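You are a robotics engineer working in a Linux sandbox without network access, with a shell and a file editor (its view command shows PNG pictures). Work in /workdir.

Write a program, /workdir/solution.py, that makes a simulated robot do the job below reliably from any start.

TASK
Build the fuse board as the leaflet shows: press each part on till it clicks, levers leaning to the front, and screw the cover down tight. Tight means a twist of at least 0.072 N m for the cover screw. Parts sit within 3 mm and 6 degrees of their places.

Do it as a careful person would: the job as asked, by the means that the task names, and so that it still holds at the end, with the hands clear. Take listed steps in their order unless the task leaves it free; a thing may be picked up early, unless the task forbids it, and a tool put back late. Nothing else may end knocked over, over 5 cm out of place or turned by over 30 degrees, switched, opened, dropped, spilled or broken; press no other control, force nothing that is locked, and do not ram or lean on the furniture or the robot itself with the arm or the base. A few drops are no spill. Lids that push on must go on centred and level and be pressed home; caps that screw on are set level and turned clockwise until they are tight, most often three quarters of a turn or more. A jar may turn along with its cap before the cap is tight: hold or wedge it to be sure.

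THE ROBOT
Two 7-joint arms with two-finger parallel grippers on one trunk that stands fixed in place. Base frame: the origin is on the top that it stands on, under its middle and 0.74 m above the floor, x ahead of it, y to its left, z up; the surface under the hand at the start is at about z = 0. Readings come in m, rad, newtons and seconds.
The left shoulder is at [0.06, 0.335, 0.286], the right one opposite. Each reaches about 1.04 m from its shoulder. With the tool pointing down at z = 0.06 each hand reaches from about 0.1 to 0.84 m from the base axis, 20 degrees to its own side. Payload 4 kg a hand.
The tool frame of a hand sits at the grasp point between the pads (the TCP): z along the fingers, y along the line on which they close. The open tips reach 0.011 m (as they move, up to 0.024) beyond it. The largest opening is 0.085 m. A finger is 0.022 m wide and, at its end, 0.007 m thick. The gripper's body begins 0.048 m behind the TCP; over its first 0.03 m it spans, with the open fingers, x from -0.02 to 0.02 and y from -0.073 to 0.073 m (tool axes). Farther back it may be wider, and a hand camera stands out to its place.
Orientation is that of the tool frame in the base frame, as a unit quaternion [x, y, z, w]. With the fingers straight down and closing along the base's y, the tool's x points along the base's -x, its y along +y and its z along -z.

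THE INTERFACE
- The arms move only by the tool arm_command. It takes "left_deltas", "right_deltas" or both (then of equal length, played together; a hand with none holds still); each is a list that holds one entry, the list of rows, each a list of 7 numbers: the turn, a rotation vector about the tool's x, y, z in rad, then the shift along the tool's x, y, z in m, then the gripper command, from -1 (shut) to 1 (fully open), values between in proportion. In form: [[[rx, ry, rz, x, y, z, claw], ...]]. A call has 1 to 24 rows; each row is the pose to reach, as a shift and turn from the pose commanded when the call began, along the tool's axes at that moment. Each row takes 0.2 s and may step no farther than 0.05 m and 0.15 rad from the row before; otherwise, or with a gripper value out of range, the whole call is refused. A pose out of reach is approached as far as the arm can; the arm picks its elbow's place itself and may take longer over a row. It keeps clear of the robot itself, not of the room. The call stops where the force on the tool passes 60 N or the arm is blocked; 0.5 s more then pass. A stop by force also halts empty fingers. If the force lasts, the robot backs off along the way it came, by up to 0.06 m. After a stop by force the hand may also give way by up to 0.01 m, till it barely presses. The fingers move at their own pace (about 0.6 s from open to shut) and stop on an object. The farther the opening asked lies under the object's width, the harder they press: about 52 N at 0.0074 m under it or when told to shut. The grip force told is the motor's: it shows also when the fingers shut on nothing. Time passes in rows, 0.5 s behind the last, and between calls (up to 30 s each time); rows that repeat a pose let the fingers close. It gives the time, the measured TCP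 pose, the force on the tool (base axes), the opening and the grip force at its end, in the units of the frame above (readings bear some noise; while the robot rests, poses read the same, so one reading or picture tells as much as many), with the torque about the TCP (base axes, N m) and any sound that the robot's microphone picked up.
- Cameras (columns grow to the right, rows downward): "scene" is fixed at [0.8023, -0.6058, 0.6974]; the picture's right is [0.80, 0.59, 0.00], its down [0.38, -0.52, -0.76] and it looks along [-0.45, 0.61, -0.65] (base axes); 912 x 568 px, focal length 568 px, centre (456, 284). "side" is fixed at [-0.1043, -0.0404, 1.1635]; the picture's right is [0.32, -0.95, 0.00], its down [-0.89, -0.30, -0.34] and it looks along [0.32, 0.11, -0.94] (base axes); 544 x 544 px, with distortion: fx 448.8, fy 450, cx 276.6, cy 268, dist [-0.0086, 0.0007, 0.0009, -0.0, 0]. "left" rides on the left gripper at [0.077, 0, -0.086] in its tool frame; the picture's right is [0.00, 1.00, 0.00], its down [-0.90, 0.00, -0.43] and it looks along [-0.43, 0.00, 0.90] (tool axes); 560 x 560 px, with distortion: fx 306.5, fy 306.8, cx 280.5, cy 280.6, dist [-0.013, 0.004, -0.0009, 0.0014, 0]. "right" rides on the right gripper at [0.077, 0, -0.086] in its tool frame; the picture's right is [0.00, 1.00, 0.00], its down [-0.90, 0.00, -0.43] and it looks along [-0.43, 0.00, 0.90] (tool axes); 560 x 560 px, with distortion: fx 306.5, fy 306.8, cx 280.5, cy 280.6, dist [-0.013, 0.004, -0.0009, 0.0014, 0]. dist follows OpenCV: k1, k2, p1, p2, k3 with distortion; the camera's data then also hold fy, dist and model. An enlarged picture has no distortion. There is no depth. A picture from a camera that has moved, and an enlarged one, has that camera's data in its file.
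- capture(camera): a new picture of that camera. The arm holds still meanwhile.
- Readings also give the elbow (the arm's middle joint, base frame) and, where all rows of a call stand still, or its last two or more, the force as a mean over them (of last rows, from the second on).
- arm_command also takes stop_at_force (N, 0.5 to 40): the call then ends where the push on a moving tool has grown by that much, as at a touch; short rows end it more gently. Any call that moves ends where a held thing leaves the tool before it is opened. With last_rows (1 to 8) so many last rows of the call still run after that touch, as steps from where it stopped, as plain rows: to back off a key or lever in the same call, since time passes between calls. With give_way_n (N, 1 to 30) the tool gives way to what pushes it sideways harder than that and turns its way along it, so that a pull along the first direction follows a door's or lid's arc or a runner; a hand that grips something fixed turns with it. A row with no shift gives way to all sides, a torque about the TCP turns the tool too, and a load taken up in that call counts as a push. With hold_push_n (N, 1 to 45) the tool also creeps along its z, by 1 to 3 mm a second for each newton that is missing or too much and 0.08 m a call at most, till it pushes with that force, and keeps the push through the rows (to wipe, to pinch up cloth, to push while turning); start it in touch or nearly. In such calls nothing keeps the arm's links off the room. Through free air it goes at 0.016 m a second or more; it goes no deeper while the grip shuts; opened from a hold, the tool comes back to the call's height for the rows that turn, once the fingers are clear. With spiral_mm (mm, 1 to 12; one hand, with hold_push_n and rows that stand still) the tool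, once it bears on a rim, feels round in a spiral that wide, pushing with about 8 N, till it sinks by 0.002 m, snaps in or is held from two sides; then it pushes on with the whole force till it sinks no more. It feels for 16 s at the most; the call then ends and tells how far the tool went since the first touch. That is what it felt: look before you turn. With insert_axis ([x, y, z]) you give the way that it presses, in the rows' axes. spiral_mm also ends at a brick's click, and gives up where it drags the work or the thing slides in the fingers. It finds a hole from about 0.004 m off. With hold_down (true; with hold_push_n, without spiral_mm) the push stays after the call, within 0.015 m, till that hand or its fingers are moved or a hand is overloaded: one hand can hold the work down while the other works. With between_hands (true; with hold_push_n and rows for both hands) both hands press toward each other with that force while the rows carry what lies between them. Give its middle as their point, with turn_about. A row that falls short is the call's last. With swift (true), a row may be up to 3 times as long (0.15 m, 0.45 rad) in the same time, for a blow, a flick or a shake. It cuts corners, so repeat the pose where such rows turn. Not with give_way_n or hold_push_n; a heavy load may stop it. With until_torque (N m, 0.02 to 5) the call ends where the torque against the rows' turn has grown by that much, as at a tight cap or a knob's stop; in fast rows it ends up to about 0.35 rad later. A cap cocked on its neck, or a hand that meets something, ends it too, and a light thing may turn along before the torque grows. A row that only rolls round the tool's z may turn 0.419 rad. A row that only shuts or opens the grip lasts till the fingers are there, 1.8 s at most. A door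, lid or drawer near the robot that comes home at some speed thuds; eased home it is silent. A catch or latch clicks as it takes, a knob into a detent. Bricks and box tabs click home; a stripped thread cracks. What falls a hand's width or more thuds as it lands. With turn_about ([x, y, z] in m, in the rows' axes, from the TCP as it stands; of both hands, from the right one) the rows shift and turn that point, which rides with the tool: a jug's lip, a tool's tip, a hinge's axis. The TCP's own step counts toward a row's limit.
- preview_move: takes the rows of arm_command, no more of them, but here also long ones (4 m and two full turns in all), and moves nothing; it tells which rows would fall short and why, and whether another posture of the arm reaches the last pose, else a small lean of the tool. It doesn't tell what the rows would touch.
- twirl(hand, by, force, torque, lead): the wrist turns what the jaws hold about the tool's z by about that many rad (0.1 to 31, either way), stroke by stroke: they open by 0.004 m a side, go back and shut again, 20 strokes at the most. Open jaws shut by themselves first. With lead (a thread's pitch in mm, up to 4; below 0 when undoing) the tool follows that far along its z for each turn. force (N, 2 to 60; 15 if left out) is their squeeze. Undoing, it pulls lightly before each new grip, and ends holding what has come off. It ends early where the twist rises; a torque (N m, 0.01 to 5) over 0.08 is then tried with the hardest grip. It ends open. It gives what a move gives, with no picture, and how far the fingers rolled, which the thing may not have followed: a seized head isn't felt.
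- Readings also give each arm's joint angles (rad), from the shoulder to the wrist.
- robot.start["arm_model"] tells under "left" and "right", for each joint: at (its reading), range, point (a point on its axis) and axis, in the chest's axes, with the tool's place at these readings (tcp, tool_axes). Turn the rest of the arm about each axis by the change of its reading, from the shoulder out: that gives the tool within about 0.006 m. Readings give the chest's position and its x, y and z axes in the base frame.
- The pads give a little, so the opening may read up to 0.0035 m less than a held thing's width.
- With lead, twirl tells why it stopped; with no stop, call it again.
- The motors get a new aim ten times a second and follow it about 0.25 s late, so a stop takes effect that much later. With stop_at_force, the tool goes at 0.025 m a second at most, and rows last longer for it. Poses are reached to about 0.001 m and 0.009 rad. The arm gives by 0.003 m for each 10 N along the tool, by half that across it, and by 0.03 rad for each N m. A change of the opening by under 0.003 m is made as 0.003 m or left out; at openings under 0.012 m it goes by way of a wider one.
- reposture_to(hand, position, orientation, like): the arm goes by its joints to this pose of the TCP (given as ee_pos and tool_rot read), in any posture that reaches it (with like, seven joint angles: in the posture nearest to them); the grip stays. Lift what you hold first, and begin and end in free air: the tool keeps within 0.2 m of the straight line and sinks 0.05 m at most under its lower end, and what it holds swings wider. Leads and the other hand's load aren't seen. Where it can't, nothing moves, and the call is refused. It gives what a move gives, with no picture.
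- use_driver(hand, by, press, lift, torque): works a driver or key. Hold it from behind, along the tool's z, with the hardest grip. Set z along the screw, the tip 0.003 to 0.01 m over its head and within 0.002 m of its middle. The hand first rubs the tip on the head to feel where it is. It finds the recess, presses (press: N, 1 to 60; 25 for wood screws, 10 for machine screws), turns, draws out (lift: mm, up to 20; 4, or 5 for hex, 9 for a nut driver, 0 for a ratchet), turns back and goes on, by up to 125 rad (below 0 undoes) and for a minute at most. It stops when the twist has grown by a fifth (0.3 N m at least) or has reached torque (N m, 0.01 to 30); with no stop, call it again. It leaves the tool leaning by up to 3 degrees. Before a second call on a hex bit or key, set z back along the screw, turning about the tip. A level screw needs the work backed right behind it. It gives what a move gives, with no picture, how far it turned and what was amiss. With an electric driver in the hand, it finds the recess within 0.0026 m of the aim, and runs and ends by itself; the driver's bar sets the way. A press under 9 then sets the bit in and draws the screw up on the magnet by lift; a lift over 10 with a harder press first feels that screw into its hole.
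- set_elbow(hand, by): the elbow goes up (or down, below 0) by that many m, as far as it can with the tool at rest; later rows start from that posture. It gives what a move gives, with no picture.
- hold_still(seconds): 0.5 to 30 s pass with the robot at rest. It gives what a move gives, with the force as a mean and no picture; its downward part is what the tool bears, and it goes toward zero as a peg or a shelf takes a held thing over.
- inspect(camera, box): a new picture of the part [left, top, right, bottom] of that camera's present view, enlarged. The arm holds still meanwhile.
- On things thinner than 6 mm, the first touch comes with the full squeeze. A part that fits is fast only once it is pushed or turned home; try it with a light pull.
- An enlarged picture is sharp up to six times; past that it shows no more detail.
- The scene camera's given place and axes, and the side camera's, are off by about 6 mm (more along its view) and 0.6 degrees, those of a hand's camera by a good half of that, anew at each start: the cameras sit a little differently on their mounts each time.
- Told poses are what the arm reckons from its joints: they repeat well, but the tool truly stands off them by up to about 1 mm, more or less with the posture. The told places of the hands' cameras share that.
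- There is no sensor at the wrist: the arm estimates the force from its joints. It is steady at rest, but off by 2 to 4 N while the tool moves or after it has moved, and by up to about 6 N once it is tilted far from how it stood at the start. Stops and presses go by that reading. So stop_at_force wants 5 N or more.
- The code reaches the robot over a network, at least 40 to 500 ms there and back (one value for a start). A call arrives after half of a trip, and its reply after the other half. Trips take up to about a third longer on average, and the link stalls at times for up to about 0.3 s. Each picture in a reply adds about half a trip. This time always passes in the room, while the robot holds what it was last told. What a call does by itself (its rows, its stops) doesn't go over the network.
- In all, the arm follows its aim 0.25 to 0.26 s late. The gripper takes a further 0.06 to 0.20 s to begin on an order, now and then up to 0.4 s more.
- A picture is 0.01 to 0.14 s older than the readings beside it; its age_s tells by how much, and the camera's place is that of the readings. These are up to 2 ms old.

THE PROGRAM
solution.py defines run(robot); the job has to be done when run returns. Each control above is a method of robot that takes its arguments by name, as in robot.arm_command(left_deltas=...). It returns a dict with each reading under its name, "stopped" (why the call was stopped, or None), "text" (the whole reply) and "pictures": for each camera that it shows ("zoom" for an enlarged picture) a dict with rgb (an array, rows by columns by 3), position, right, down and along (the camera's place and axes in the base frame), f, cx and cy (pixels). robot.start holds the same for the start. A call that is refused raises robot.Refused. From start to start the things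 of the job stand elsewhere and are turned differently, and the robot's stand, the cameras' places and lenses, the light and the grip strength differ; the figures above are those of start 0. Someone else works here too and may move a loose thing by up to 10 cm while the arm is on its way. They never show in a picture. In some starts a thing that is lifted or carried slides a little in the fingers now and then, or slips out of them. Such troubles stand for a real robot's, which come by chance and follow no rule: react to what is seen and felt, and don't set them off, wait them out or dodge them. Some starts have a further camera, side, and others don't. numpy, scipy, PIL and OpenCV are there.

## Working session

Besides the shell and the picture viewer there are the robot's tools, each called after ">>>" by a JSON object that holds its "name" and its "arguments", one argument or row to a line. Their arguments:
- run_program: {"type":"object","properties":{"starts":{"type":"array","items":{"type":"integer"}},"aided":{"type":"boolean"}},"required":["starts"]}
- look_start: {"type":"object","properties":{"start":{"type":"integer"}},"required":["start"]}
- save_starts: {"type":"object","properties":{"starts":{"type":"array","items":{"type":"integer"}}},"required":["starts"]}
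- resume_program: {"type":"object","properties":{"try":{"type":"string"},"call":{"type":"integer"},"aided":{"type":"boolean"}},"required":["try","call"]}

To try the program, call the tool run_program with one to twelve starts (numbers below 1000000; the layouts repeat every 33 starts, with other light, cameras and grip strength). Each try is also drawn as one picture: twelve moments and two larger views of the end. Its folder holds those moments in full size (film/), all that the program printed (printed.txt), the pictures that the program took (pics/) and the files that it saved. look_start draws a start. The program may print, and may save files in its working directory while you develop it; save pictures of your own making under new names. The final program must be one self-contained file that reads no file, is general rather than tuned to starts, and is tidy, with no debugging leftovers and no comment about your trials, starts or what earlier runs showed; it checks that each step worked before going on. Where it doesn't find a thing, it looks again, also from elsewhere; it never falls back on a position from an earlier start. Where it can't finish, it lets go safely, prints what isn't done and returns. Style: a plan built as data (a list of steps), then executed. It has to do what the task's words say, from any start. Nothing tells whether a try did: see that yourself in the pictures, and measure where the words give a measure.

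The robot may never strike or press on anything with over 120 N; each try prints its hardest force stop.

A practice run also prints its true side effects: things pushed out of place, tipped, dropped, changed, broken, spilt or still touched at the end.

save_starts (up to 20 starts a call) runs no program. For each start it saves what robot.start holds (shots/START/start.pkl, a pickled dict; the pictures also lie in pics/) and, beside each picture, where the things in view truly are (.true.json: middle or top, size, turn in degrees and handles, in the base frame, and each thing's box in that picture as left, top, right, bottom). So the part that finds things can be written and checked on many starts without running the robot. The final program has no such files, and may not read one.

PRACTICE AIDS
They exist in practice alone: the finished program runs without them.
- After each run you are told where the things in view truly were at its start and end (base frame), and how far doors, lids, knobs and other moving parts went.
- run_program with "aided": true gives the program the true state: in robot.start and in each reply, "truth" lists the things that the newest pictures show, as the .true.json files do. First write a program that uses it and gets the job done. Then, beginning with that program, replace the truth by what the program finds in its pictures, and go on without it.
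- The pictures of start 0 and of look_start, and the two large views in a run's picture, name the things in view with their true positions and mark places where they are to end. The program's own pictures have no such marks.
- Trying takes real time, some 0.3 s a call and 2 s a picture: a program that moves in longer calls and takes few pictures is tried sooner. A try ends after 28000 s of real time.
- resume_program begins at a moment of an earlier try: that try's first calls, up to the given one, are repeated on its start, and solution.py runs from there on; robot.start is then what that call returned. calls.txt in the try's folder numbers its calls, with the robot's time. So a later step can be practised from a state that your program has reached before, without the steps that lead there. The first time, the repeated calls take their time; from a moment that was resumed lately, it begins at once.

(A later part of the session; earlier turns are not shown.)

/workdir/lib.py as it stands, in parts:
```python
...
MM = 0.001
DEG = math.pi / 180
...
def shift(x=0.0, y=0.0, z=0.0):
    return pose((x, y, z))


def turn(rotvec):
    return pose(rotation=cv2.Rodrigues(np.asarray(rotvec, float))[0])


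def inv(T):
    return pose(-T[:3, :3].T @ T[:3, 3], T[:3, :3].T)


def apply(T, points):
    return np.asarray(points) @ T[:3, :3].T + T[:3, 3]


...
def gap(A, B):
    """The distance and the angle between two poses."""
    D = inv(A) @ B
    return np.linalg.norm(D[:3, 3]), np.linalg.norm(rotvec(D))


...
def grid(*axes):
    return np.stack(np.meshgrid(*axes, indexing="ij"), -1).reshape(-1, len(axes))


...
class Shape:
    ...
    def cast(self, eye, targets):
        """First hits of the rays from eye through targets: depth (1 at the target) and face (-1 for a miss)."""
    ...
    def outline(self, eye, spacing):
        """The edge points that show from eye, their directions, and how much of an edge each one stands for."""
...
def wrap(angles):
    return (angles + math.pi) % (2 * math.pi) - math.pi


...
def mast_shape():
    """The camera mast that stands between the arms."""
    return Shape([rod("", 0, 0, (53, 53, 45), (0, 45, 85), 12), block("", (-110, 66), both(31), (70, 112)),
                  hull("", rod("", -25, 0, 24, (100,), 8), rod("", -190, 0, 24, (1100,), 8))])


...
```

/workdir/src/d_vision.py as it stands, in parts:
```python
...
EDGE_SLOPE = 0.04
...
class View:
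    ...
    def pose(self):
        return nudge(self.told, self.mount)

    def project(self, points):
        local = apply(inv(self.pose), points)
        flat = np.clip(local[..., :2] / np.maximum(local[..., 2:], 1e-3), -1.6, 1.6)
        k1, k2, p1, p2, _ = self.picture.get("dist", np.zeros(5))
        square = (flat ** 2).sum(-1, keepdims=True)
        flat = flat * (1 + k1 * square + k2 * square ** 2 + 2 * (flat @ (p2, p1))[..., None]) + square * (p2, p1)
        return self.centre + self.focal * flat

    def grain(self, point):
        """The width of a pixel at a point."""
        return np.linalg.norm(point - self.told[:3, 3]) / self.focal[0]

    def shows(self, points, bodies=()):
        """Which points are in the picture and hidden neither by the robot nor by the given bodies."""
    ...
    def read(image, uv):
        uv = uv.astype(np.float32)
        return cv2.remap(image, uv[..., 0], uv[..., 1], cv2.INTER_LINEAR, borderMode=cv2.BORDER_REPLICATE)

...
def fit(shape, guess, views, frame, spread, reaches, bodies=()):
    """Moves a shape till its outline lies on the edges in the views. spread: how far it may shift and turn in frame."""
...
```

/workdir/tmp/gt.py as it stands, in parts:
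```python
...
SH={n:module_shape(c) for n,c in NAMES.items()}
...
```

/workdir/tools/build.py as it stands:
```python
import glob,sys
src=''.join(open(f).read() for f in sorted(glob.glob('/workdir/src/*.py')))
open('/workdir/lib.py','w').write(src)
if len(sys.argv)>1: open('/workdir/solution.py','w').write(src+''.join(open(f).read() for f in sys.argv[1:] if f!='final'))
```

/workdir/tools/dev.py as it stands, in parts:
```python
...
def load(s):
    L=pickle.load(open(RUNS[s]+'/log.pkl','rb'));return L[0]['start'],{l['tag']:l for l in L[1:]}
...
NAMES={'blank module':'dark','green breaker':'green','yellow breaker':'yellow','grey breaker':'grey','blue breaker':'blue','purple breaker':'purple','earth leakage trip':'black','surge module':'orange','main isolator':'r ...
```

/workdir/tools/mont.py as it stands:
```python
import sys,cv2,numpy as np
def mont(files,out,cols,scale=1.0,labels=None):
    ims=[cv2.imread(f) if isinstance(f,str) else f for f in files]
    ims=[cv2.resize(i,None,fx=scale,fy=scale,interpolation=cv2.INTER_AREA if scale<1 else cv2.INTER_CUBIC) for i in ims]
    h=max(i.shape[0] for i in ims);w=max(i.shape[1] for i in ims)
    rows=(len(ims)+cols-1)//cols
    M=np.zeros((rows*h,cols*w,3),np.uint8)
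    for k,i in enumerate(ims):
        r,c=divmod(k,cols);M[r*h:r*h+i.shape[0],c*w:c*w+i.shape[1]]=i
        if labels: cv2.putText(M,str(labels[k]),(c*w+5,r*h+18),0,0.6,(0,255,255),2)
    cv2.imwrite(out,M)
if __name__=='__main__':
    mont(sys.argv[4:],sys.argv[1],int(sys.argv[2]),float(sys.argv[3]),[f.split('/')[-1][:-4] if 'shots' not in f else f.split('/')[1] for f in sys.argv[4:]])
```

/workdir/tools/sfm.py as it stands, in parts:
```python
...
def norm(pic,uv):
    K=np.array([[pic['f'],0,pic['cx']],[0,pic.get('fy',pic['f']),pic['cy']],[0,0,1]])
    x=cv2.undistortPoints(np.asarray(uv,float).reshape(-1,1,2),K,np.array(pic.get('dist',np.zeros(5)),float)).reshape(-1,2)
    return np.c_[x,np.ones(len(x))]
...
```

```bash
cd /workdir; cat > src/d_vision_search.py <<'E'


# ---------------------------------------------------------------- finding things on the bench

WOOD = np.array([0.17, -0.28])
HUES = {"blue": (-0.3, 0.52), "green": (-0.5, -0.46), "purple": (0.33, 0.55), "red": (0.75, -0.02), "orange": (0.56, -0.56),
        "yellow": (0.17, -0.95), "brass": (0.18, -0.7), "copper": (0.42, -0.48)}
SHADES = {"white": (0, 0, 0.2, 2), "paper": (0.03, -0.04, -0.3, 2), "grey": (0, 0, -0.15, 0.4), "steel": (0.03, -0.05, -0.1, 2),
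          "dark": (0.02, -0.02, -2, -0.15), "black": (0.02, -0.02, -3, -0.45), "cream": (0.12, -0.28, 0.25, 2), "timber": (0.19, -0.32, 0, 0.5)}
BENCH = np.array([[-0.2, -0.75], [1.2, 0.9]])


def tints(view):
    """For each pixel its hue against a neutral grey, and its brightness against the wood around it."""
    hue, light = view.shade[..., [0, 2]] - view.shade[..., 1:2], view.shade.mean(2)
    wood = np.array([0.2, -0.33])
    for width in (0.09, 0.06, 0.04):
        share = np.exp(-0.5 * ((hue[::4, ::4] - wood) ** 2).sum(2) / width ** 2) * (light[::4, ::4] > 4)
        wood = (np.tensordot(share, hue[::4, ::4], 2) + 50 * wood) / (share.sum() + 50)
    around = [cv2.GaussianBlur(share * weight, (0, 0), 7) + 0.02 * (share * weight).mean() + 1e-6 * guess
              for weight, guess in ((light[::4, ::4], light.mean()), (1, 1))]
    return np.dstack([hue - wood + WOOD, light - cv2.resize(around[0] / around[1], light.shape[::-1])]).astype(np.float32)


def likeness(tint, colour):
    """How much tints look like a colour, from 0 to 1."""
    if colour in HUES:
        hue = np.float32(HUES[colour])
        strength = np.clip(tint[..., :2] @ (hue / (hue @ hue)), 0.75, 2.5)
        miss = (tint[..., :2] - strength[..., None] * hue) / (0.14 * strength[..., None])
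        return np.exp(-0.5 * (miss[..., 0] ** 2 + miss[..., 1] ** 2))
    red, blue, darkest, brightest = SHADES[colour]
    miss = ((tint[..., 0] - red) ** 2 + (tint[..., 1] - blue) ** 2) / 0.11 ** 2
    return np.exp(-0.5 * (miss + ((tint[..., 2] - np.clip(tint[..., 2], darkest, brightest)) / 0.13) ** 2))


class Template:
    """How a shape looks from above in one of its resting poses: spots of colour and bits of edge."""

    def __init__(self, shape, rest):
        self.shape, self.rest = shape, rest
        self.cell = (2.5 if shape.radius < 0.08 else 4 if shape.radius < 0.2 else 8) * MM
        corners = apply(rest, shape.vertices)
        self.reach = np.linalg.norm(corners[:, :2], axis=1).max()
        ticks = np.arange(-self.reach, self.reach, self.cell / 2)
        eye, targets = apply(inv(rest), Z), apply(inv(rest), grid(ticks, ticks, [0]))
        depth, face = shape.cast(eye, targets)
        self.spots = {}
        for colour in sorted(set(shape.colours[face]) & {*HUES, *SHADES}):
            mask = ((shape.colours[face] == colour) & (shape.planes[face, :3] @ rest[2, :3] > 0.4)).reshape(len(ticks), -1)
            inward = cv2.distanceTransform(mask.astype(np.uint8), cv2.DIST_L2, 3).ravel()
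            core = np.flatnonzero(inward >= max(min(2, inward.max()), 0.5))
            if len(core):
                core = np.random.default_rng(0).permutation(core)[:16]
                self.spots[colour] = eye + depth[core, None] * (targets[core] - eye)
        points, along, weight = shape.outline(eye, 2 * self.cell)
        along = along @ rest[:3, :3].T
        weight = np.cumsum(weight * np.linalg.norm(along[:, :2], axis=1))
        picks = np.searchsorted(weight, np.linspace(0, weight[-1], 50)[1:-1])
        self.rim, self.slant = points[picks], np.arctan2(along[picks, 1], along[picks, 0])

    def tone(self, T, view, bodies):
        """For each colour, the likeness of the picture at its spots that show; and the share of them that do."""
        found, shown = {}, []
        for colour, spots in self.spots.items():
            seen = view.shows(spots := apply(T, spots), [(self.shape, T), *bodies])
            shown.append(seen.mean())
            if seen.any():
                found[colour] = likeness(view.read(view.tints, view.project(spots[seen])[None])[0], colour)
        return found, np.mean(shown)


class Plan:
    """A view redrawn from straight above, for any height over the bench."""

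    def __init__(self, view, cell, area):
        ticks = [np.arange(low, high, 0.02) for low, high in area.T]
        seen = (points := grid(*ticks, [0.03]))[view.shows(points)]
        self.cell, self.layers, self.maps, self.view = cell, {}, {}, view
        self.corner = seen[:, :2].min(0) - 0.04 if len(seen) else area[0]
        self.size = ((seen[:, :2].max(0) + 0.04 - self.corner) / cell).astype(int) if len(seen) else np.array([2, 2])
        blur = 0.3 * cell / view.grain(np.append(self.corner + self.size * cell / 2, 0))
        self.tints, self.shade = (cv2.GaussianBlur(image, (0, 0), blur) for image in (view.tints, view.shade))

    def layer(self, level):
        if level not in self.layers:
            coarse = self.size // 4 + 1
            points = grid(*(low + (np.arange(n) * 4 + 1.5) * self.cell for low, n in zip(self.corner, coarse)), [level * self.cell])
            uv, seen = (cv2.resize(values.reshape(*coarse, -1).astype(np.float32), None, fx=4, fy=4)[:self.size[0], :self.size[1]]
                        for values in (self.view.project(points), self.view.shows(points)))
            shade = self.view.read(self.shade, uv)
            dx, dy = (cv2.Sobel(shade, -1, *order, scale=1 / 8) for order in ((0, 1), (1, 0)))
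            xx, yy, xy = (cv2.transform(a * b, np.ones((1, 3))) for a, b in ((dx, dx), (dy, dy), (dx, dy)))
            total = xx + yy + 4 * EDGE_SLOPE ** 2
            self.layers[level] = self.view.read(self.tints, uv), (yy - xx) / total, -2 * xy / total, seen > 0.9
        return self.layers[level]

    def evidence(self, level, feature, border):
        """A map, from 0 to 255, for a colour or for edges of one slant, given in eighths of a half turn."""
        if (key := (level, feature, border)) not in self.maps:
            tint, straight, skew, seen = self.layer(level)
            value = likeness(tint, feature) if isinstance(feature, str) else \
                straight * math.cos(feature * math.pi / 4) + skew * math.sin(feature * math.pi / 4)
            self.maps[key] = np.pad((255 * np.where(seen, value, 0.25)).astype(np.int16), border, constant_values=64)
        return self.maps[key]

    def search(self, template, count):
        """The likeliest poses of a template."""
        border = 16 * math.ceil(template.reach / self.cell / 16 + 0.1)
        yaws = np.linspace(0, 2 * math.pi, 4 * math.ceil(template.reach / self.cell * 0.8), endpoint=False)

        def total(points, features, T):
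            cells = np.round(apply(T, points) / self.cell).astype(int)
            added = np.zeros(self.size, np.int16)
            for (i, j, level), feature in zip(cells, features):
                added += self.evidence(level, feature, border)[border + i:, border + j:][:self.size[0], :self.size[1]]
            return added * np.float32(1 / 255 / len(cells))

        scores = []
        for yaw in yaws:
            T = turn(Z * yaw) @ template.rest
            colour = sum(total(spots, itertools.repeat(colour), T) for colour, spots in template.spots.items())
            scores.append(colour / len(template.spots) + 1.5 * total(template.rim, np.round((template.slant + yaw) * 8 / math.pi).astype(int) % 8, T))
        scores, poses, clear = np.array(scores), [], max(3, int(0.3 * template.reach / self.cell))
        for _ in range(count):
            k, i, j = np.unravel_index(scores.argmax(), scores.shape)
            if scores[k, i, j] < 0.75:
                break
            poses.append(shift(*self.corner + self.cell * np.array([i, j])) @ turn(Z * yaws[k]) @ template.rest)
            scores[np.abs(wrap(yaws - yaws[k])) < 0.6, max(i - clear, 0):i + clear + 1, max(j - clear, 0):j + clear + 1] = 0
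        return poses


@dataclass
class Sighting:
    grade: float
    pose: np.ndarray
    template: Template
    shown: float


def examine(template, guess, views, bodies, reach=4 * MM):
    """Fits a thing that rests on the bench to the views that show it, and grades how well they bear it out."""
    shown = [template.tone(guess, view, bodies)[1] for view in views]
    middle = apply(guess, template.shape.middle)
    ranks = np.argsort([-share ** 2 / view.grain(middle) for share, view in zip(shown, views)])[:3]
    views = [views[i] for i in ranks if shown[i] > max(0.2, 0.6 * max(shown))]
    spread = np.array([reach, reach, 0, 0, 0, reach / template.shape.radius])
    result = fit(template.shape, guess, views, pose(middle), spread, (reach, reach / 2), bodies)
    tones = [template.tone(result.pose, view, bodies)[0] for view in views]
    means = [np.concatenate(values).mean() for colour in template.spots if (values := [t[colour] for t in tones if colour in t])]
    tone = math.exp(np.mean(np.log(np.add(means, 0.03)))) if means else 0.0
    return Sighting(result.support * math.sqrt(tone), result.pose, template, max(shown))
E
python - <<'E'
s=open('/workdir/src/d_vision.py').read()
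s=s.replace('''    def project(self, points):''','''    @cached_property
    def tints(self):
        return tints(self)

    def project(self, points):''')
open('/workdir/src/d_vision.py','w').write(s)
E
cat > tmp/det.py <<'E'
import sys;sys.path[:0]=['/workdir/tools','/workdir/tmp']
from dev import *
from gt import SH
def rests(n):
    S=SH[n]
    if n in NAMES: return [np.eye(4)]+([shift(z=S.high[0])@turn(k*Y*90*DEG)@shift(z=-.041) for k in(-1,1)] if S.high[0]>.01 else [])
    if 'terminal' in n: return [shift(z=.008)@turn(X*90*DEG)@shift(z=-.0122)]
    if 'driver' in n: return [shift(z=.0115)@turn(-Y*86*DEG)@shift(z=-.102)]
    if n=='leaflet': return [shift(y=-.095)]
    return [np.eye(4)]
t=time.time();TP={n:[Template(SH[n],r) for r in rests(n)] for n in SH};print('templates',time.time()-t)
GT=pickle.load(open('tmp/GT.pkl','rb'))
if __name__=='__main__':
  for s in map(int,sys.argv[1:]):
    box,V=views(s,('l1','r1','r2','l3','l2','l4'));G=GT[s];H={n:[] for n in SH};t=time.time();ts=0
    for v in V.values():
        v.robot.append((mast_shape(),np.eye(4)));plans={}
        for n in SH:
            for tp in TP[n]:
                t0=time.time();pl=plans.setdefault(tp.cell,None) or Plan(v,tp.cell,BENCH);plans[tp.cell]=pl
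                ps=pl.search(tp,3);ts+=time.time()-t0
                H[n]+=[examine(tp,p,list(V.values()),(),2*tp.cell) for p in ps]
    out=[]
    for n in SH:
        mid=lambda T:apply(T,SH[n].middle)
        h=sorted(H[n],key=lambda h:-h.grade)
        if not h: out.append(f'{n}: NONE');continue
        b=h[0];d=np.linalg.norm(mid(b.pose)-mid(G[n]))*1e3;a=gap(b.pose,G[n])[1]/DEG
        flip=max([x.grade for x in h if np.linalg.norm(mid(x.pose)-mid(b.pose))<.02 and gap(x.pose,b.pose)[1]>.5]+[0])
        oth=max([x.grade for x in h if np.linalg.norm(mid(x.pose)-mid(b.pose))>.02]+[0])
        out.append(f"{n[:9]}:{b.grade:.2f}/{flip:.2f}/{oth:.2f}"+(f' d{d:.0f}!' if d>4 else '')+(f' a{a:.0f}' if a>4 and not(n in NAMES and b.template.rest[2,2]<.5) and n!='holder' else ''))
    print(s,'t %.0f search %.0f'%(time.time()-t,ts),' | '.join(out),flush=True)
E
python tmp/det.py 0 1
```

```text
templates 0.6139307022094727
0 t 42 search 25 blank mod:0.67/0.31/0.47 | green bre:0.71/0.51/0.45 | yellow br:0.68/0.00/0.40 | grey brea:0.73/0.67/0.59 | blue brea:0.68/0.00/0.40 | purple br:0.69/0.00/0.40 | earth lea:0.57/0.48/0.45 | surge mod:0.67/0.33/0.40 | main isol:0.57/0.24/0.29 | green ter:0.84/0.36/0.54 | blue term:0.48/0.23/0.35 | busbar:0.84/0.26/0.26 | fuse boar:0.71/0.21/0.18 | green scr:0.72/0.00/0.28 | leaflet:0.67/0.00/0.40 | holder:0.72/0.71/0.29 | box:0.51/0.00/0.06
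1 t 45 search 24 blank mod:0.69/0.00/0.54 | green bre:0.63/0.00/0.42 | yellow br:0.61/0.00/0.42 | grey brea:0.75/0.54/0.62 d493! a98 | blue brea:0.59/0.41/0.42 | purple br:0.57/0.00/0.42 | earth lea:0.55/0.31/0.43 d4! | surge mod:0.67/0.46/0.36 | main isol:0.70/0.27/0.38 d5! | green ter:0.75/0.00/0.48 | blue term:0.73/0.00/0.32 | busbar:0.71/0.00/0.41 | fuse boar:0.51/0.15/0.14 | green scr:0.59/0.00/0.24 | leaflet:0.61/0.00/0.35 d11! | holder:0.70/0.70/0.26 | box:0.52/0.09/0.10
```

```bash
cd /workdir; ls; wc -l src/*.py tools/*
```

```text
lib.py
pics
runs
shots
solution.py
src
start0
tmp
tools
  162 src/a_geometry.py
  112 src/b_chain.py
   96 src/c_shapes.py
   34 src/c_shapes_robot.py
  134 src/d_vision.py
  153 src/d_vision_search.py
    4 tools/build.py
   32 tools/bundle.py
   40 tools/dev.py
    2 tools/exp.sh
   71 tools/explib.py
   10 tools/explib2.py
    1 tools/last.sh
   73 tools/meas.py
   13 tools/mont.py
   47 tools/sfm.py
    9 tools/showlog.py
  993 total
```

```bash
cd /workdir; cat src/a_geometry.py src/b_chain.py
```

```text
import itertools
import math
from dataclasses import dataclass, field
from functools import cache, cached_property

import cv2
import numpy as np
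from scipy.optimize import least_squares
from scipy.spatial import ConvexHull
from scipy.spatial.transform import Rotation

MM = 0.001
DEG = math.pi / 180
X, Y, Z = np.eye(3)


# ---------------------------------------------------------------- poses (4 x 4 matrices)

def unit(v):
    v = np.asarray(v, float)
    return v / (np.linalg.norm(v, axis=-1, keepdims=True) + 1e-12)


def pose(position=(0, 0, 0), rotation=None):
    T = np.eye(4)
    T[:3, 3] = position
    if rotation is not None:
        T[:3, :3] = rotation
    return T


def shift(x=0.0, y=0.0, z=0.0):
    return pose((x, y, z))


def turn(rotvec):
    return pose(rotation=cv2.Rodrigues(np.asarray(rotvec, float))[0])


def inv(T):
    return pose(-T[:3, :3].T @ T[:3, 3], T[:3, :3].T)


def apply(T, points):
    return np.asarray(points) @ T[:3, :3].T + T[:3, 3]


def rotvec(T):
    return Rotation.from_matrix(T[:3, :3]).as_rotvec()


def nudge(T, step):
    """T shifted by step[:3] and turned by step[3:], along its own axes."""
    return T @ pose(step[:3]) @ turn(step[3:])


def gap(A, B):
    """The distance and the angle between two poses."""
    D = inv(A) @ B
    return np.linalg.norm(D[:3, 3]), np.linalg.norm(rotvec(D))


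def between(A, B, share):
    return pose(A[:3, 3] + share * (B[:3, 3] - A[:3, 3]), (A @ turn(share * rotvec(inv(A) @ B)))[:3, :3])


def yaw_of(T):
    return math.atan2(T[1, 0], T[0, 0])


def grid(*axes):
    return np.stack(np.meshgrid(*axes, indexing="ij"), -1).reshape(-1, len(axes))


# ---------------------------------------------------------------- shapes made of convex solids

def block(colour, xs, ys, zs):
    return colour, grid(xs, ys, zs) * MM


def hull(colour, *solids):
    return colour, np.vstack([points for _, points in solids])


def prism(colour, xs, profile):
    return colour, np.array([(x, y, z) for x in xs for y, z in profile]) * MM


def rod(colour, x, y, radii, zs, sides=16):
    """A round solid about z with one radius, or with one for each height."""
    angles = (np.arange(sides) + 0.5) * 2 * math.pi / sides
    rings = zip(np.broadcast_to(radii, len(zs)), zs)
    return colour, np.array([(x + r * math.cos(a), y + r * math.sin(a), z) for r, z in rings for a in angles]) * MM


def both(half, middle=0.0):
    return middle - half, middle + half


class Shape:
    """A rigid thing as coloured convex solids: it can be hit with rays, sampled and kept clear of."""

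    def __init__(self, solids):
        self.vertices = np.vstack([points for _, points in solids])
        planes, owners, edges, base = [], [], [], 0
        for index, (_, points) in enumerate(solids):
            shell = ConvexHull(points)
            _, first, face = np.unique(np.round(shell.equations, 5) + 0.0, axis=0, return_index=True, return_inverse=True)
            planes.append(shell.equations[first])
            owners += [index] * len(first)
            for a, (corners, neighbours) in enumerate(zip(shell.simplices, shell.neighbors)):
                edges += [np.delete(corners, k) + base for k, b in enumerate(neighbours) if face[a] < face[b]]
            base += len(points)
        self.planes, self.edges = np.vstack(planes), np.array(edges)
        self.owner = np.array(owners)
        self.starts = np.searchsorted(self.owner, np.arange(len(solids)))
        self.colours = np.array([solids[i][0] for i in owners] + ["none"])
        self.low, self.high = self.vertices.min(0), self.vertices.max(0)
        self.middle = (self.low + self.high) / 2
        self.radius = np.linalg.norm(self.vertices - self.middle, axis=1).max()

    def distance(self, points):
        """A lower bound for how far each point is from the shape; below zero inside it."""
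        heights = points.astype(np.float32) @ self.planes[:, :3].T.astype(np.float32) + self.planes[:, 3].astype(np.float32)
        return np.maximum.reduceat(heights, self.starts, axis=1).min(1)

    def cast(self, eye, targets):
        """First hits of the rays from eye through targets: depth (1 at the target) and face (-1 for a miss)."""
        depths, faces = np.full(len(targets), np.inf), np.full(len(targets), -1)
        near = np.linalg.norm(np.cross(unit(targets - eye), self.middle - eye), axis=1) < self.radius
        if near.any():
            rate = ((targets[near] - eye) @ self.planes[:, :3].T).astype(np.float32)
            rate[np.abs(rate) < 1e-9] = 1e-9
            t = -(self.planes[:, :3] @ eye + self.planes[:, 3]).astype(np.float32) / rate
            entries = np.where(rate < 0, t, -np.inf)
            enter = np.maximum.reduceat(entries, self.starts, axis=1)
            leave = np.minimum.reduceat(np.where(rate > 0, t, np.inf), self.starts, axis=1)
            enter[(enter > leave) | (enter < 0)] = np.inf
            depths[near] = enter.min(1)
            faces[near] = np.where(self.owner == enter.argmin(1)[:, None], entries, -np.inf).argmax(1)
        return depths, np.where(np.isfinite(depths), faces, -1)

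    def edge_points(self, spacing):
        """Points along all edges, and the direction of the edge at each."""
        a, b = self.vertices[self.edges].transpose(1, 0, 2)
        length = np.linalg.norm(b - a, axis=1)
        count = np.where(length < 0.8 * MM, 0, np.ceil(length / spacing)).astype(int)
        edge = np.repeat(np.arange(len(count)), count)
        share = (np.arange(len(edge)) - np.repeat(np.cumsum(count) - count, count) + 0.5) / count[edge]
        return a[edge] + share[:, None] * (b - a)[edge], unit(b - a)[edge], (length / np.maximum(count, 1))[edge] / spacing

    def outline(self, eye, spacing):
        """The edge points that show from eye, their directions, and how much of an edge each one stands for."""
        points, along, weight = self.edge_points(spacing)
        reach = np.linalg.norm(points - eye, axis=1)
        aside = unit(np.cross(points - eye, along)) * 0.1 * MM
        (near, one), (far, two) = self.cast(eye, points + aside), self.cast(eye, points - aside)
        seen = ((1 - np.maximum(near, far)) * reach < 0.5 * MM) & ((np.minimum(near, far) - 1) * reach < 3 * MM)
        bend = np.einsum("ij,ij->i", self.planes[one, :3], self.planes[two, :3])
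        step = np.abs(np.minimum(near, 9) - np.minimum(far, 9)) * reach > 3 * MM
        seen &= step | (bend < 0.7) | (self.colours[one] != self.colours[two])
        return points[seen], along[seen], weight[seen]


# ---------------------------------------------------------------- kinematics of one arm

SWIVELS = np.array([0, 20, -20, 40, -40, 60, -60, 80, -80]) * DEG
LIMIT_MARGIN = 0.06


def spin(axis, angles):
    """Rotation matrices about one axis, for an array of angles."""
    K = np.cross(np.eye(3), axis)
    angles = np.asarray(angles)[..., None, None]
    return np.eye(3) + np.sin(angles) * K + (1 - np.cos(angles)) * K @ K


def wrap(angles):
    return (angles + math.pi) % (2 * math.pi) - math.pi


def ball_joint(R):
    """The angles about z, y and z that make up R."""
    return np.stack([np.arctan2(R[..., 1, 2], R[..., 0, 2]), np.arccos(np.clip(R[..., 2, 2], -1, 1)),
                     np.arctan2(R[..., 2, 1], -R[..., 2, 0])], -1)


class Chain:
    """The joints of an arm, re-based on the upright posture in which all of them read zero."""

    def __init__(self, model, chest):
        self.limits = np.array(model["range"])
        self.points, self.axes = apply(chest, model["point"]), unit(model["axis"]) @ chest[:3, :3].T
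        self.tip = chest @ pose(model["tcp"], Rotation.from_matrix(np.array(model["tool_axes"]).T).as_matrix())
        upright = self.links(-np.array(model["at"]))
        self.points = np.array([apply(T, p) for T, p in zip(upright, self.points)])
        self.axes = np.array([T[:3, :3] @ a for T, a in zip(upright, self.axes)])
        self.tip = upright[6] @ self.tip
        self.signs = np.sign(self.axes[np.arange(7), [2, 1, 2, 1, 2, 1, 2]])
        self.shoulder = np.array([*self.points[0, :2], self.points[1, 2]])
        self.upper, self.fore, self.hand = np.diff([*self.points[[1, 3, 5], 2], self.tip[2, 3]])

    def links(self, q):
        """How each link is displaced from the upright posture."""
        T = np.tile(np.eye(4), (*q.shape, 1, 1))
        for i, (point, axis) in enumerate(zip(self.points, self.axes)):
            R = spin(axis, q[..., i])
            T[..., i, :3, :3], T[..., i, :3, 3] = R, point - R @ point
            if i:
                T[..., i, :, :] = T[..., i - 1, :, :] @ T[..., i, :, :]
        return T

    def tool(self, q):
        return self.links(q)[..., 6, :, :] @ self.tip

    def step(self, q, goal):
        """The least joint motion that takes the tool to a nearby goal."""
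        links = self.links(q)
        T = links[..., 6, :, :] @ self.tip
        axes = np.einsum("...ijk,ik->...ij", links[..., :3, :3], self.axes)
        points = np.einsum("...ijk,ik->...ij", links[..., :3, :3], self.points) + links[..., :3, 3]
        J = np.concatenate([np.cross(axes, T[..., None, :3, 3] - points), axes], -1)
        error = np.concatenate([goal[..., :3, 3] - T[..., :3, 3],
                                np.cross(T[..., :3, :3], goal[..., :3, :3], axis=-2).sum(-1) / 2], -1)
        return q + (J @ np.linalg.solve(np.swapaxes(J, -1, -2) @ J + 1e-5 * np.eye(6), error[..., None]))[..., 0]

    def room(self, q):
        """How far the joint nearest to its end is from it."""
        return np.minimum(q - self.limits[:, 0], self.limits[:, 1] - q).min(-1)

    def follow(self, q, poses):
        """The postures that the arm takes along a dense list of poses, or None where it can't follow."""
        postures = []
        for T in poses:
            ahead = self.step(self.step(q, T), T)
            if np.abs(ahead - q).max() > 0.45 or self.room(ahead) < min(LIMIT_MARGIN, self.room(q) - 1e-3):
                return None
            postures.append(q := ahead)
        postures = np.array(postures)
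        return postures if np.abs(self.tool(postures) - poses).max() < 2e-3 else None

    def postures(self, goals):
        """For each goal, postures with the elbow swung to several sides, and how awkward each one is."""
        R = goals[:, None, :3, :3] @ self.tip[:3, :3].T
        reach = goals[:, None, :3, 3] - self.hand * goals[:, None, :3, 2] - self.shoulder
        length = np.linalg.norm(reach, axis=-1, keepdims=True)
        ahead = reach / length
        side = unit(np.cross(Z, ahead))
        out = np.cos(SWIVELS)[:, None] * np.cross(ahead, side) + np.sin(SWIVELS)[:, None] * side
        rise = np.clip((self.upper ** 2 + length ** 2 - self.fore ** 2) / (2 * self.upper * length), -1, 1)
        upper = rise * ahead + np.sqrt(1 - rise ** 2) * out
        hinge = np.cross(out, ahead)
        frame = np.stack([np.cross(hinge, upper), hinge, upper], -1)
        bend = np.arccos(np.clip((length ** 2 - self.upper ** 2 - self.fore ** 2) / (2 * self.upper * self.fore), -1, 1))
        wrist = np.swapaxes(frame @ spin(Y, bend[..., 0]), -1, -2) @ R
        q = np.concatenate([ball_joint(frame), np.broadcast_to(bend, (*frame.shape[:2], 1)), ball_joint(wrist)], -1)
        for joint in (1, 5):
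            flipped = q.copy()
            flipped[..., joint] *= -1
            flipped[..., [joint - 1, joint + 1]] += math.pi
            q = np.concatenate([q, flipped], 1)
        q = wrap(q * self.signs)
        cost = np.tile(0.5 * SWIVELS ** 2, 4) + self.strain(q)
        return q, np.where((self.room(q) > 2 * LIMIT_MARGIN) & (bend[..., 0] > 0.3), cost, np.inf)

    def strain(self, q):
        """A cost for joints near their ends and for a twisted upper arm or forearm."""
        room = np.minimum(q - self.limits[:, 0], self.limits[:, 1] - q)
        return 4 * (np.clip(0.5 - room, 0, None) ** 2).sum(-1) + 0.12 * (q[..., [2, 4]] ** 2).sum(-1)

    def settle(self, q, goal):
        for _ in range(4):
            q = self.step(q, goal)
        return q
```

```bash
cd /workdir; cat src/c_shapes.py src/c_shapes_robot.py
```

```text
# ---------------------------------------------------------------- the shapes of the things, in mm

PITCH = 18
RAIL_Y = -10
SCREW_X = 123
TRAY_X, TRAY_Y = 58, 66
SLOTS = {"dark": (-90, 1), "green": (-72, 1), "yellow": (-54, 1), "grey": (-36, 1), "blue": (-18, 1),
         "purple": (0, 1), "black": (27, 2), "orange": (54, 1), "red": (81, 2)}


def box_shape():
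    """The open box: x to the right, y to the back, the origin on the bench between the two screw posts."""
    solids = [block("grey", both(140), both(95), (0, 5)), block("", both(105), both(17.4, RAIL_Y), (14, 15))]
    for k, tray in ((-1, "green"), (1, "blue")):
        x = k * TRAY_X
        solids += [block("", both(140), (k * 95, k * 92), (0, 46.3)), block("", (k * 140, k * 137), both(95), (0, 46.3)),
                   hull("dark", block("", (k * 100, k * 107), both(17.4, RAIL_Y), (5, 29)),
                        block("", (k * 101.3, k * 107), both(17.4, RAIL_Y), (5, 31))),
                   block("dark", both(47.7, x), both(11.7, TRAY_Y), (0, 30.5)),
                   block("", both(7, k * SCREW_X), both(7), (0, 56)),
                   rod("brass", k * SCREW_X, 0, 7, (56, 74), 12), rod("", k * SCREW_X, 0, 3.3, (60, 74.05), 8)]
        for j in (-1, 1):
            solids += [block(tray, both(47.7, x), (TRAY_Y + j * 11.7, TRAY_Y + j * 9), (30.5, 36.3)),
                       block(tray, (x + j * 47.7, x + j * 45), both(11.7, TRAY_Y), (30.5, 36.3)),
                       hull("", block("", (k * 140, k * 128), (j * 95, j * 83), (0, 70.5)),
                            block("", (k * 137, k * 131), (j * 92, j * 86), (0, 74)))]
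    solids += [block("dark", both(4.8, x), both(5.8, -62), (0, 51.5)) for x in (-67, 13)]
    solids += [block(colour, both(width * PITCH / 2 - 0.7, x), (33, 51), (0, 5.1)) for colour, (x, width) in SLOTS.items()]
    solids += [block("line", both(0.5, (i - 5.5) * PITCH), (-85, 33), (0, 5.05)) for i in range(12)]
    return Shape(solids)


def module_shape(colour):
    """A module that stands on its feet, its lever leaning to -y."""
    width = SLOTS[colour][1]
    half, body = width * PITCH / 2 - 0.2, "dark" if colour == "dark" else "white"
    solids = [block(body, both(half), both(41), (6, 50)), block(body, both(half), both(22.5), (6, 72))]
    for k in (-1, 1):
        solids.append(hull(body, block("", both(half), (k * 17.8, k * 41), (3, 7)),
                           block("", both(half - 1.2), (k * 20.4, k * 39.9), (0, 3))))
    for x in (np.arange(width) - (width - 1) / 2) * PITCH:
        solids += [rod("hole", x, -31, 3.9, (40, 50.05), 8), rod("steel", x, 32, 3.1, (40, 50.3), 8)]
    if colour == "orange":
        solids.append(block(colour, both(half - 1.1), (-20.7, 10.9), (70, 74.3)))
    elif colour != "dark":
        solids += [block(colour, both(half - 0.9), (-21.6, 11 if colour != "black" else 1), (70, 72.2)),
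                   prism(colour, both(half - 2), [(-12, 72), (1, 72), (-17, 82), (-12, 82)])]
    return Shape(solids)


def bar_shape(colour):
    return Shape([hull(colour, block("", both(44), both(8), (1.2, 16)), block("", both(42.8), both(6.8), (0, 1))),
                  block("brass", both(41), both(4.6), (5, 24.4))])


def busbar_shape():
    solids = [block("cream", both(54), (-14.7, -5), (0, 19))]
    for x in (np.arange(6) - 2.5) * PITCH:
        solids += [block("copper", both(3.5, x), (-6, 14.5), (7.5, 9)), rod("copper", x, 11, 2.3, (0, 8), 6)]
    return Shape(solids)


def cover_shape():
    solids = [block("", both(99.4), (-74, -40), (35, 37.1)),
              ("yellow", np.array([(x, y, z) for x, y in ((-17.7, 42), (17.7, 42), (0, 73)) for z in (35, 37.1)]) * MM)]
    for k in (-1, 1):
        solids += [block("white", both(144.5), (k * 99.5, RAIL_Y + k * 26), (34, 37)),
                   block("white", (k * 144.5, k * 102.5), both(99.5), (34, 37)),
                   block("white", (k * 144.5, k * 141.5), both(99.5), (0, 37)),
                   block("white", both(144.5), (k * 99.5, k * 96.5), (0, 37)),
                   block("", both(103.6), (RAIL_Y + k * 24.9, RAIL_Y + k * 27.8), (37, 50)),
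                   block("", (k * 103.6, k * 101.3), both(27.8, RAIL_Y), (37, 50)),
                   rod("hole", k * SCREW_X, 0, 3, (35, 37.05), 8)]
    return Shape(solids)


def screw_shape():
    return Shape([rod("steel", 0, 0, 2.5, (0, 16.5), 8), rod("steel", 0, 0, 4.4, (16, 20), 12)])


def holder_shape():
    """The wooden block in which the screws wait, with their heads as marks."""
    return Shape([block("timber", both(40), both(18), (0, 15)), *(rod("steel", x, 0, 4.5, (23, 26), 8) for x in (-22, 22))])


def driver_shape():
    """The screwdriver, from its tip up along z."""
    return Shape([rod("", 0, 0, (1, 2.6, 2.6), (0, 6, 103), 8), rod("green", 0, 0, (8.5, 12.9, 12.9), (102, 105.5, 127), 12),
                  rod("dark", 0, 0, (12.9, 16.4, 16.5), (127, 146, 188), 12), rod("green", 0, 0, (16.5, 14.6, 7), (188, 200, 204), 12)])


def leaflet_shape():
    """The leaning card with its lower edge on the x axis."""
    return Shape([prism("paper", both(210), [(0, 0), (1, 0), (153, 265), (154, 265)])])


# ---------------------------------------------------------------- the robot's own shape, in mm

CAMERA = pose((0.077, 0, -0.086), np.column_stack([Y, unit((-0.9, 0, -0.43)), unit((-0.43, 0, 0.9))]))
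FULL_OPENING = 85


def fingertip(opening):
    """How far the fingertips reach beyond the tool's origin at an opening."""
    return math.sqrt(57.5 ** 2 - (opening / 2 - 5.7) ** 2) - 33


@cache
def gripper_shape(opening):
    tip, half = fingertip(opening), opening / 2
    solids = [block("", both(20), both(37), (-85, -48)), rod("", 0, 0, 39, (-150, -80), 8),
              block("", (-58, -30), both(22), (-118, -83)), block("", (30, 96), both(22), (-116, -88))]
    for k in (-1, 1):
        solids += [hull("", block("", both(11), (k * half, k * (half + 7)), (tip - 37.5, tip - 2)),
                        block("", both(9), (k * half, k * (half + 7)), (tip - 2, tip))),
                   hull("", block("", both(7.5), (k * (half + 6), k * (half + 13.5)), (tip - 9, tip - 6)),
                        block("", both(7.5), (k * (half + 6), k * (half + 15.5)), (tip - 40, tip - 38))),
                   hull("", block("", both(15), (k * (half + 6), k * (half + 36)), (tip - 50, tip - 38)),
                        block("", both(16), (k * 30, k * (62 + 11 * opening / FULL_OPENING)), (-80, -64))),
                   hull("", block("", both(19.5), (k * (half + 2), k * (half + 22)), (tip - 52, tip - 40)),
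                        block("", both(19.5), (k * 8, k * 25), (-70, -60)))]
    return Shape(solids)


def mast_shape():
    """The camera mast that stands between the arms."""
    return Shape([rod("", 0, 0, (53, 53, 45), (0, 45, 85), 12), block("", (-110, 66), both(31), (70, 112)),
                  hull("", rod("", -25, 0, 24, (100,), 8), rod("", -190, 0, 24, (1100,), 8))])
```

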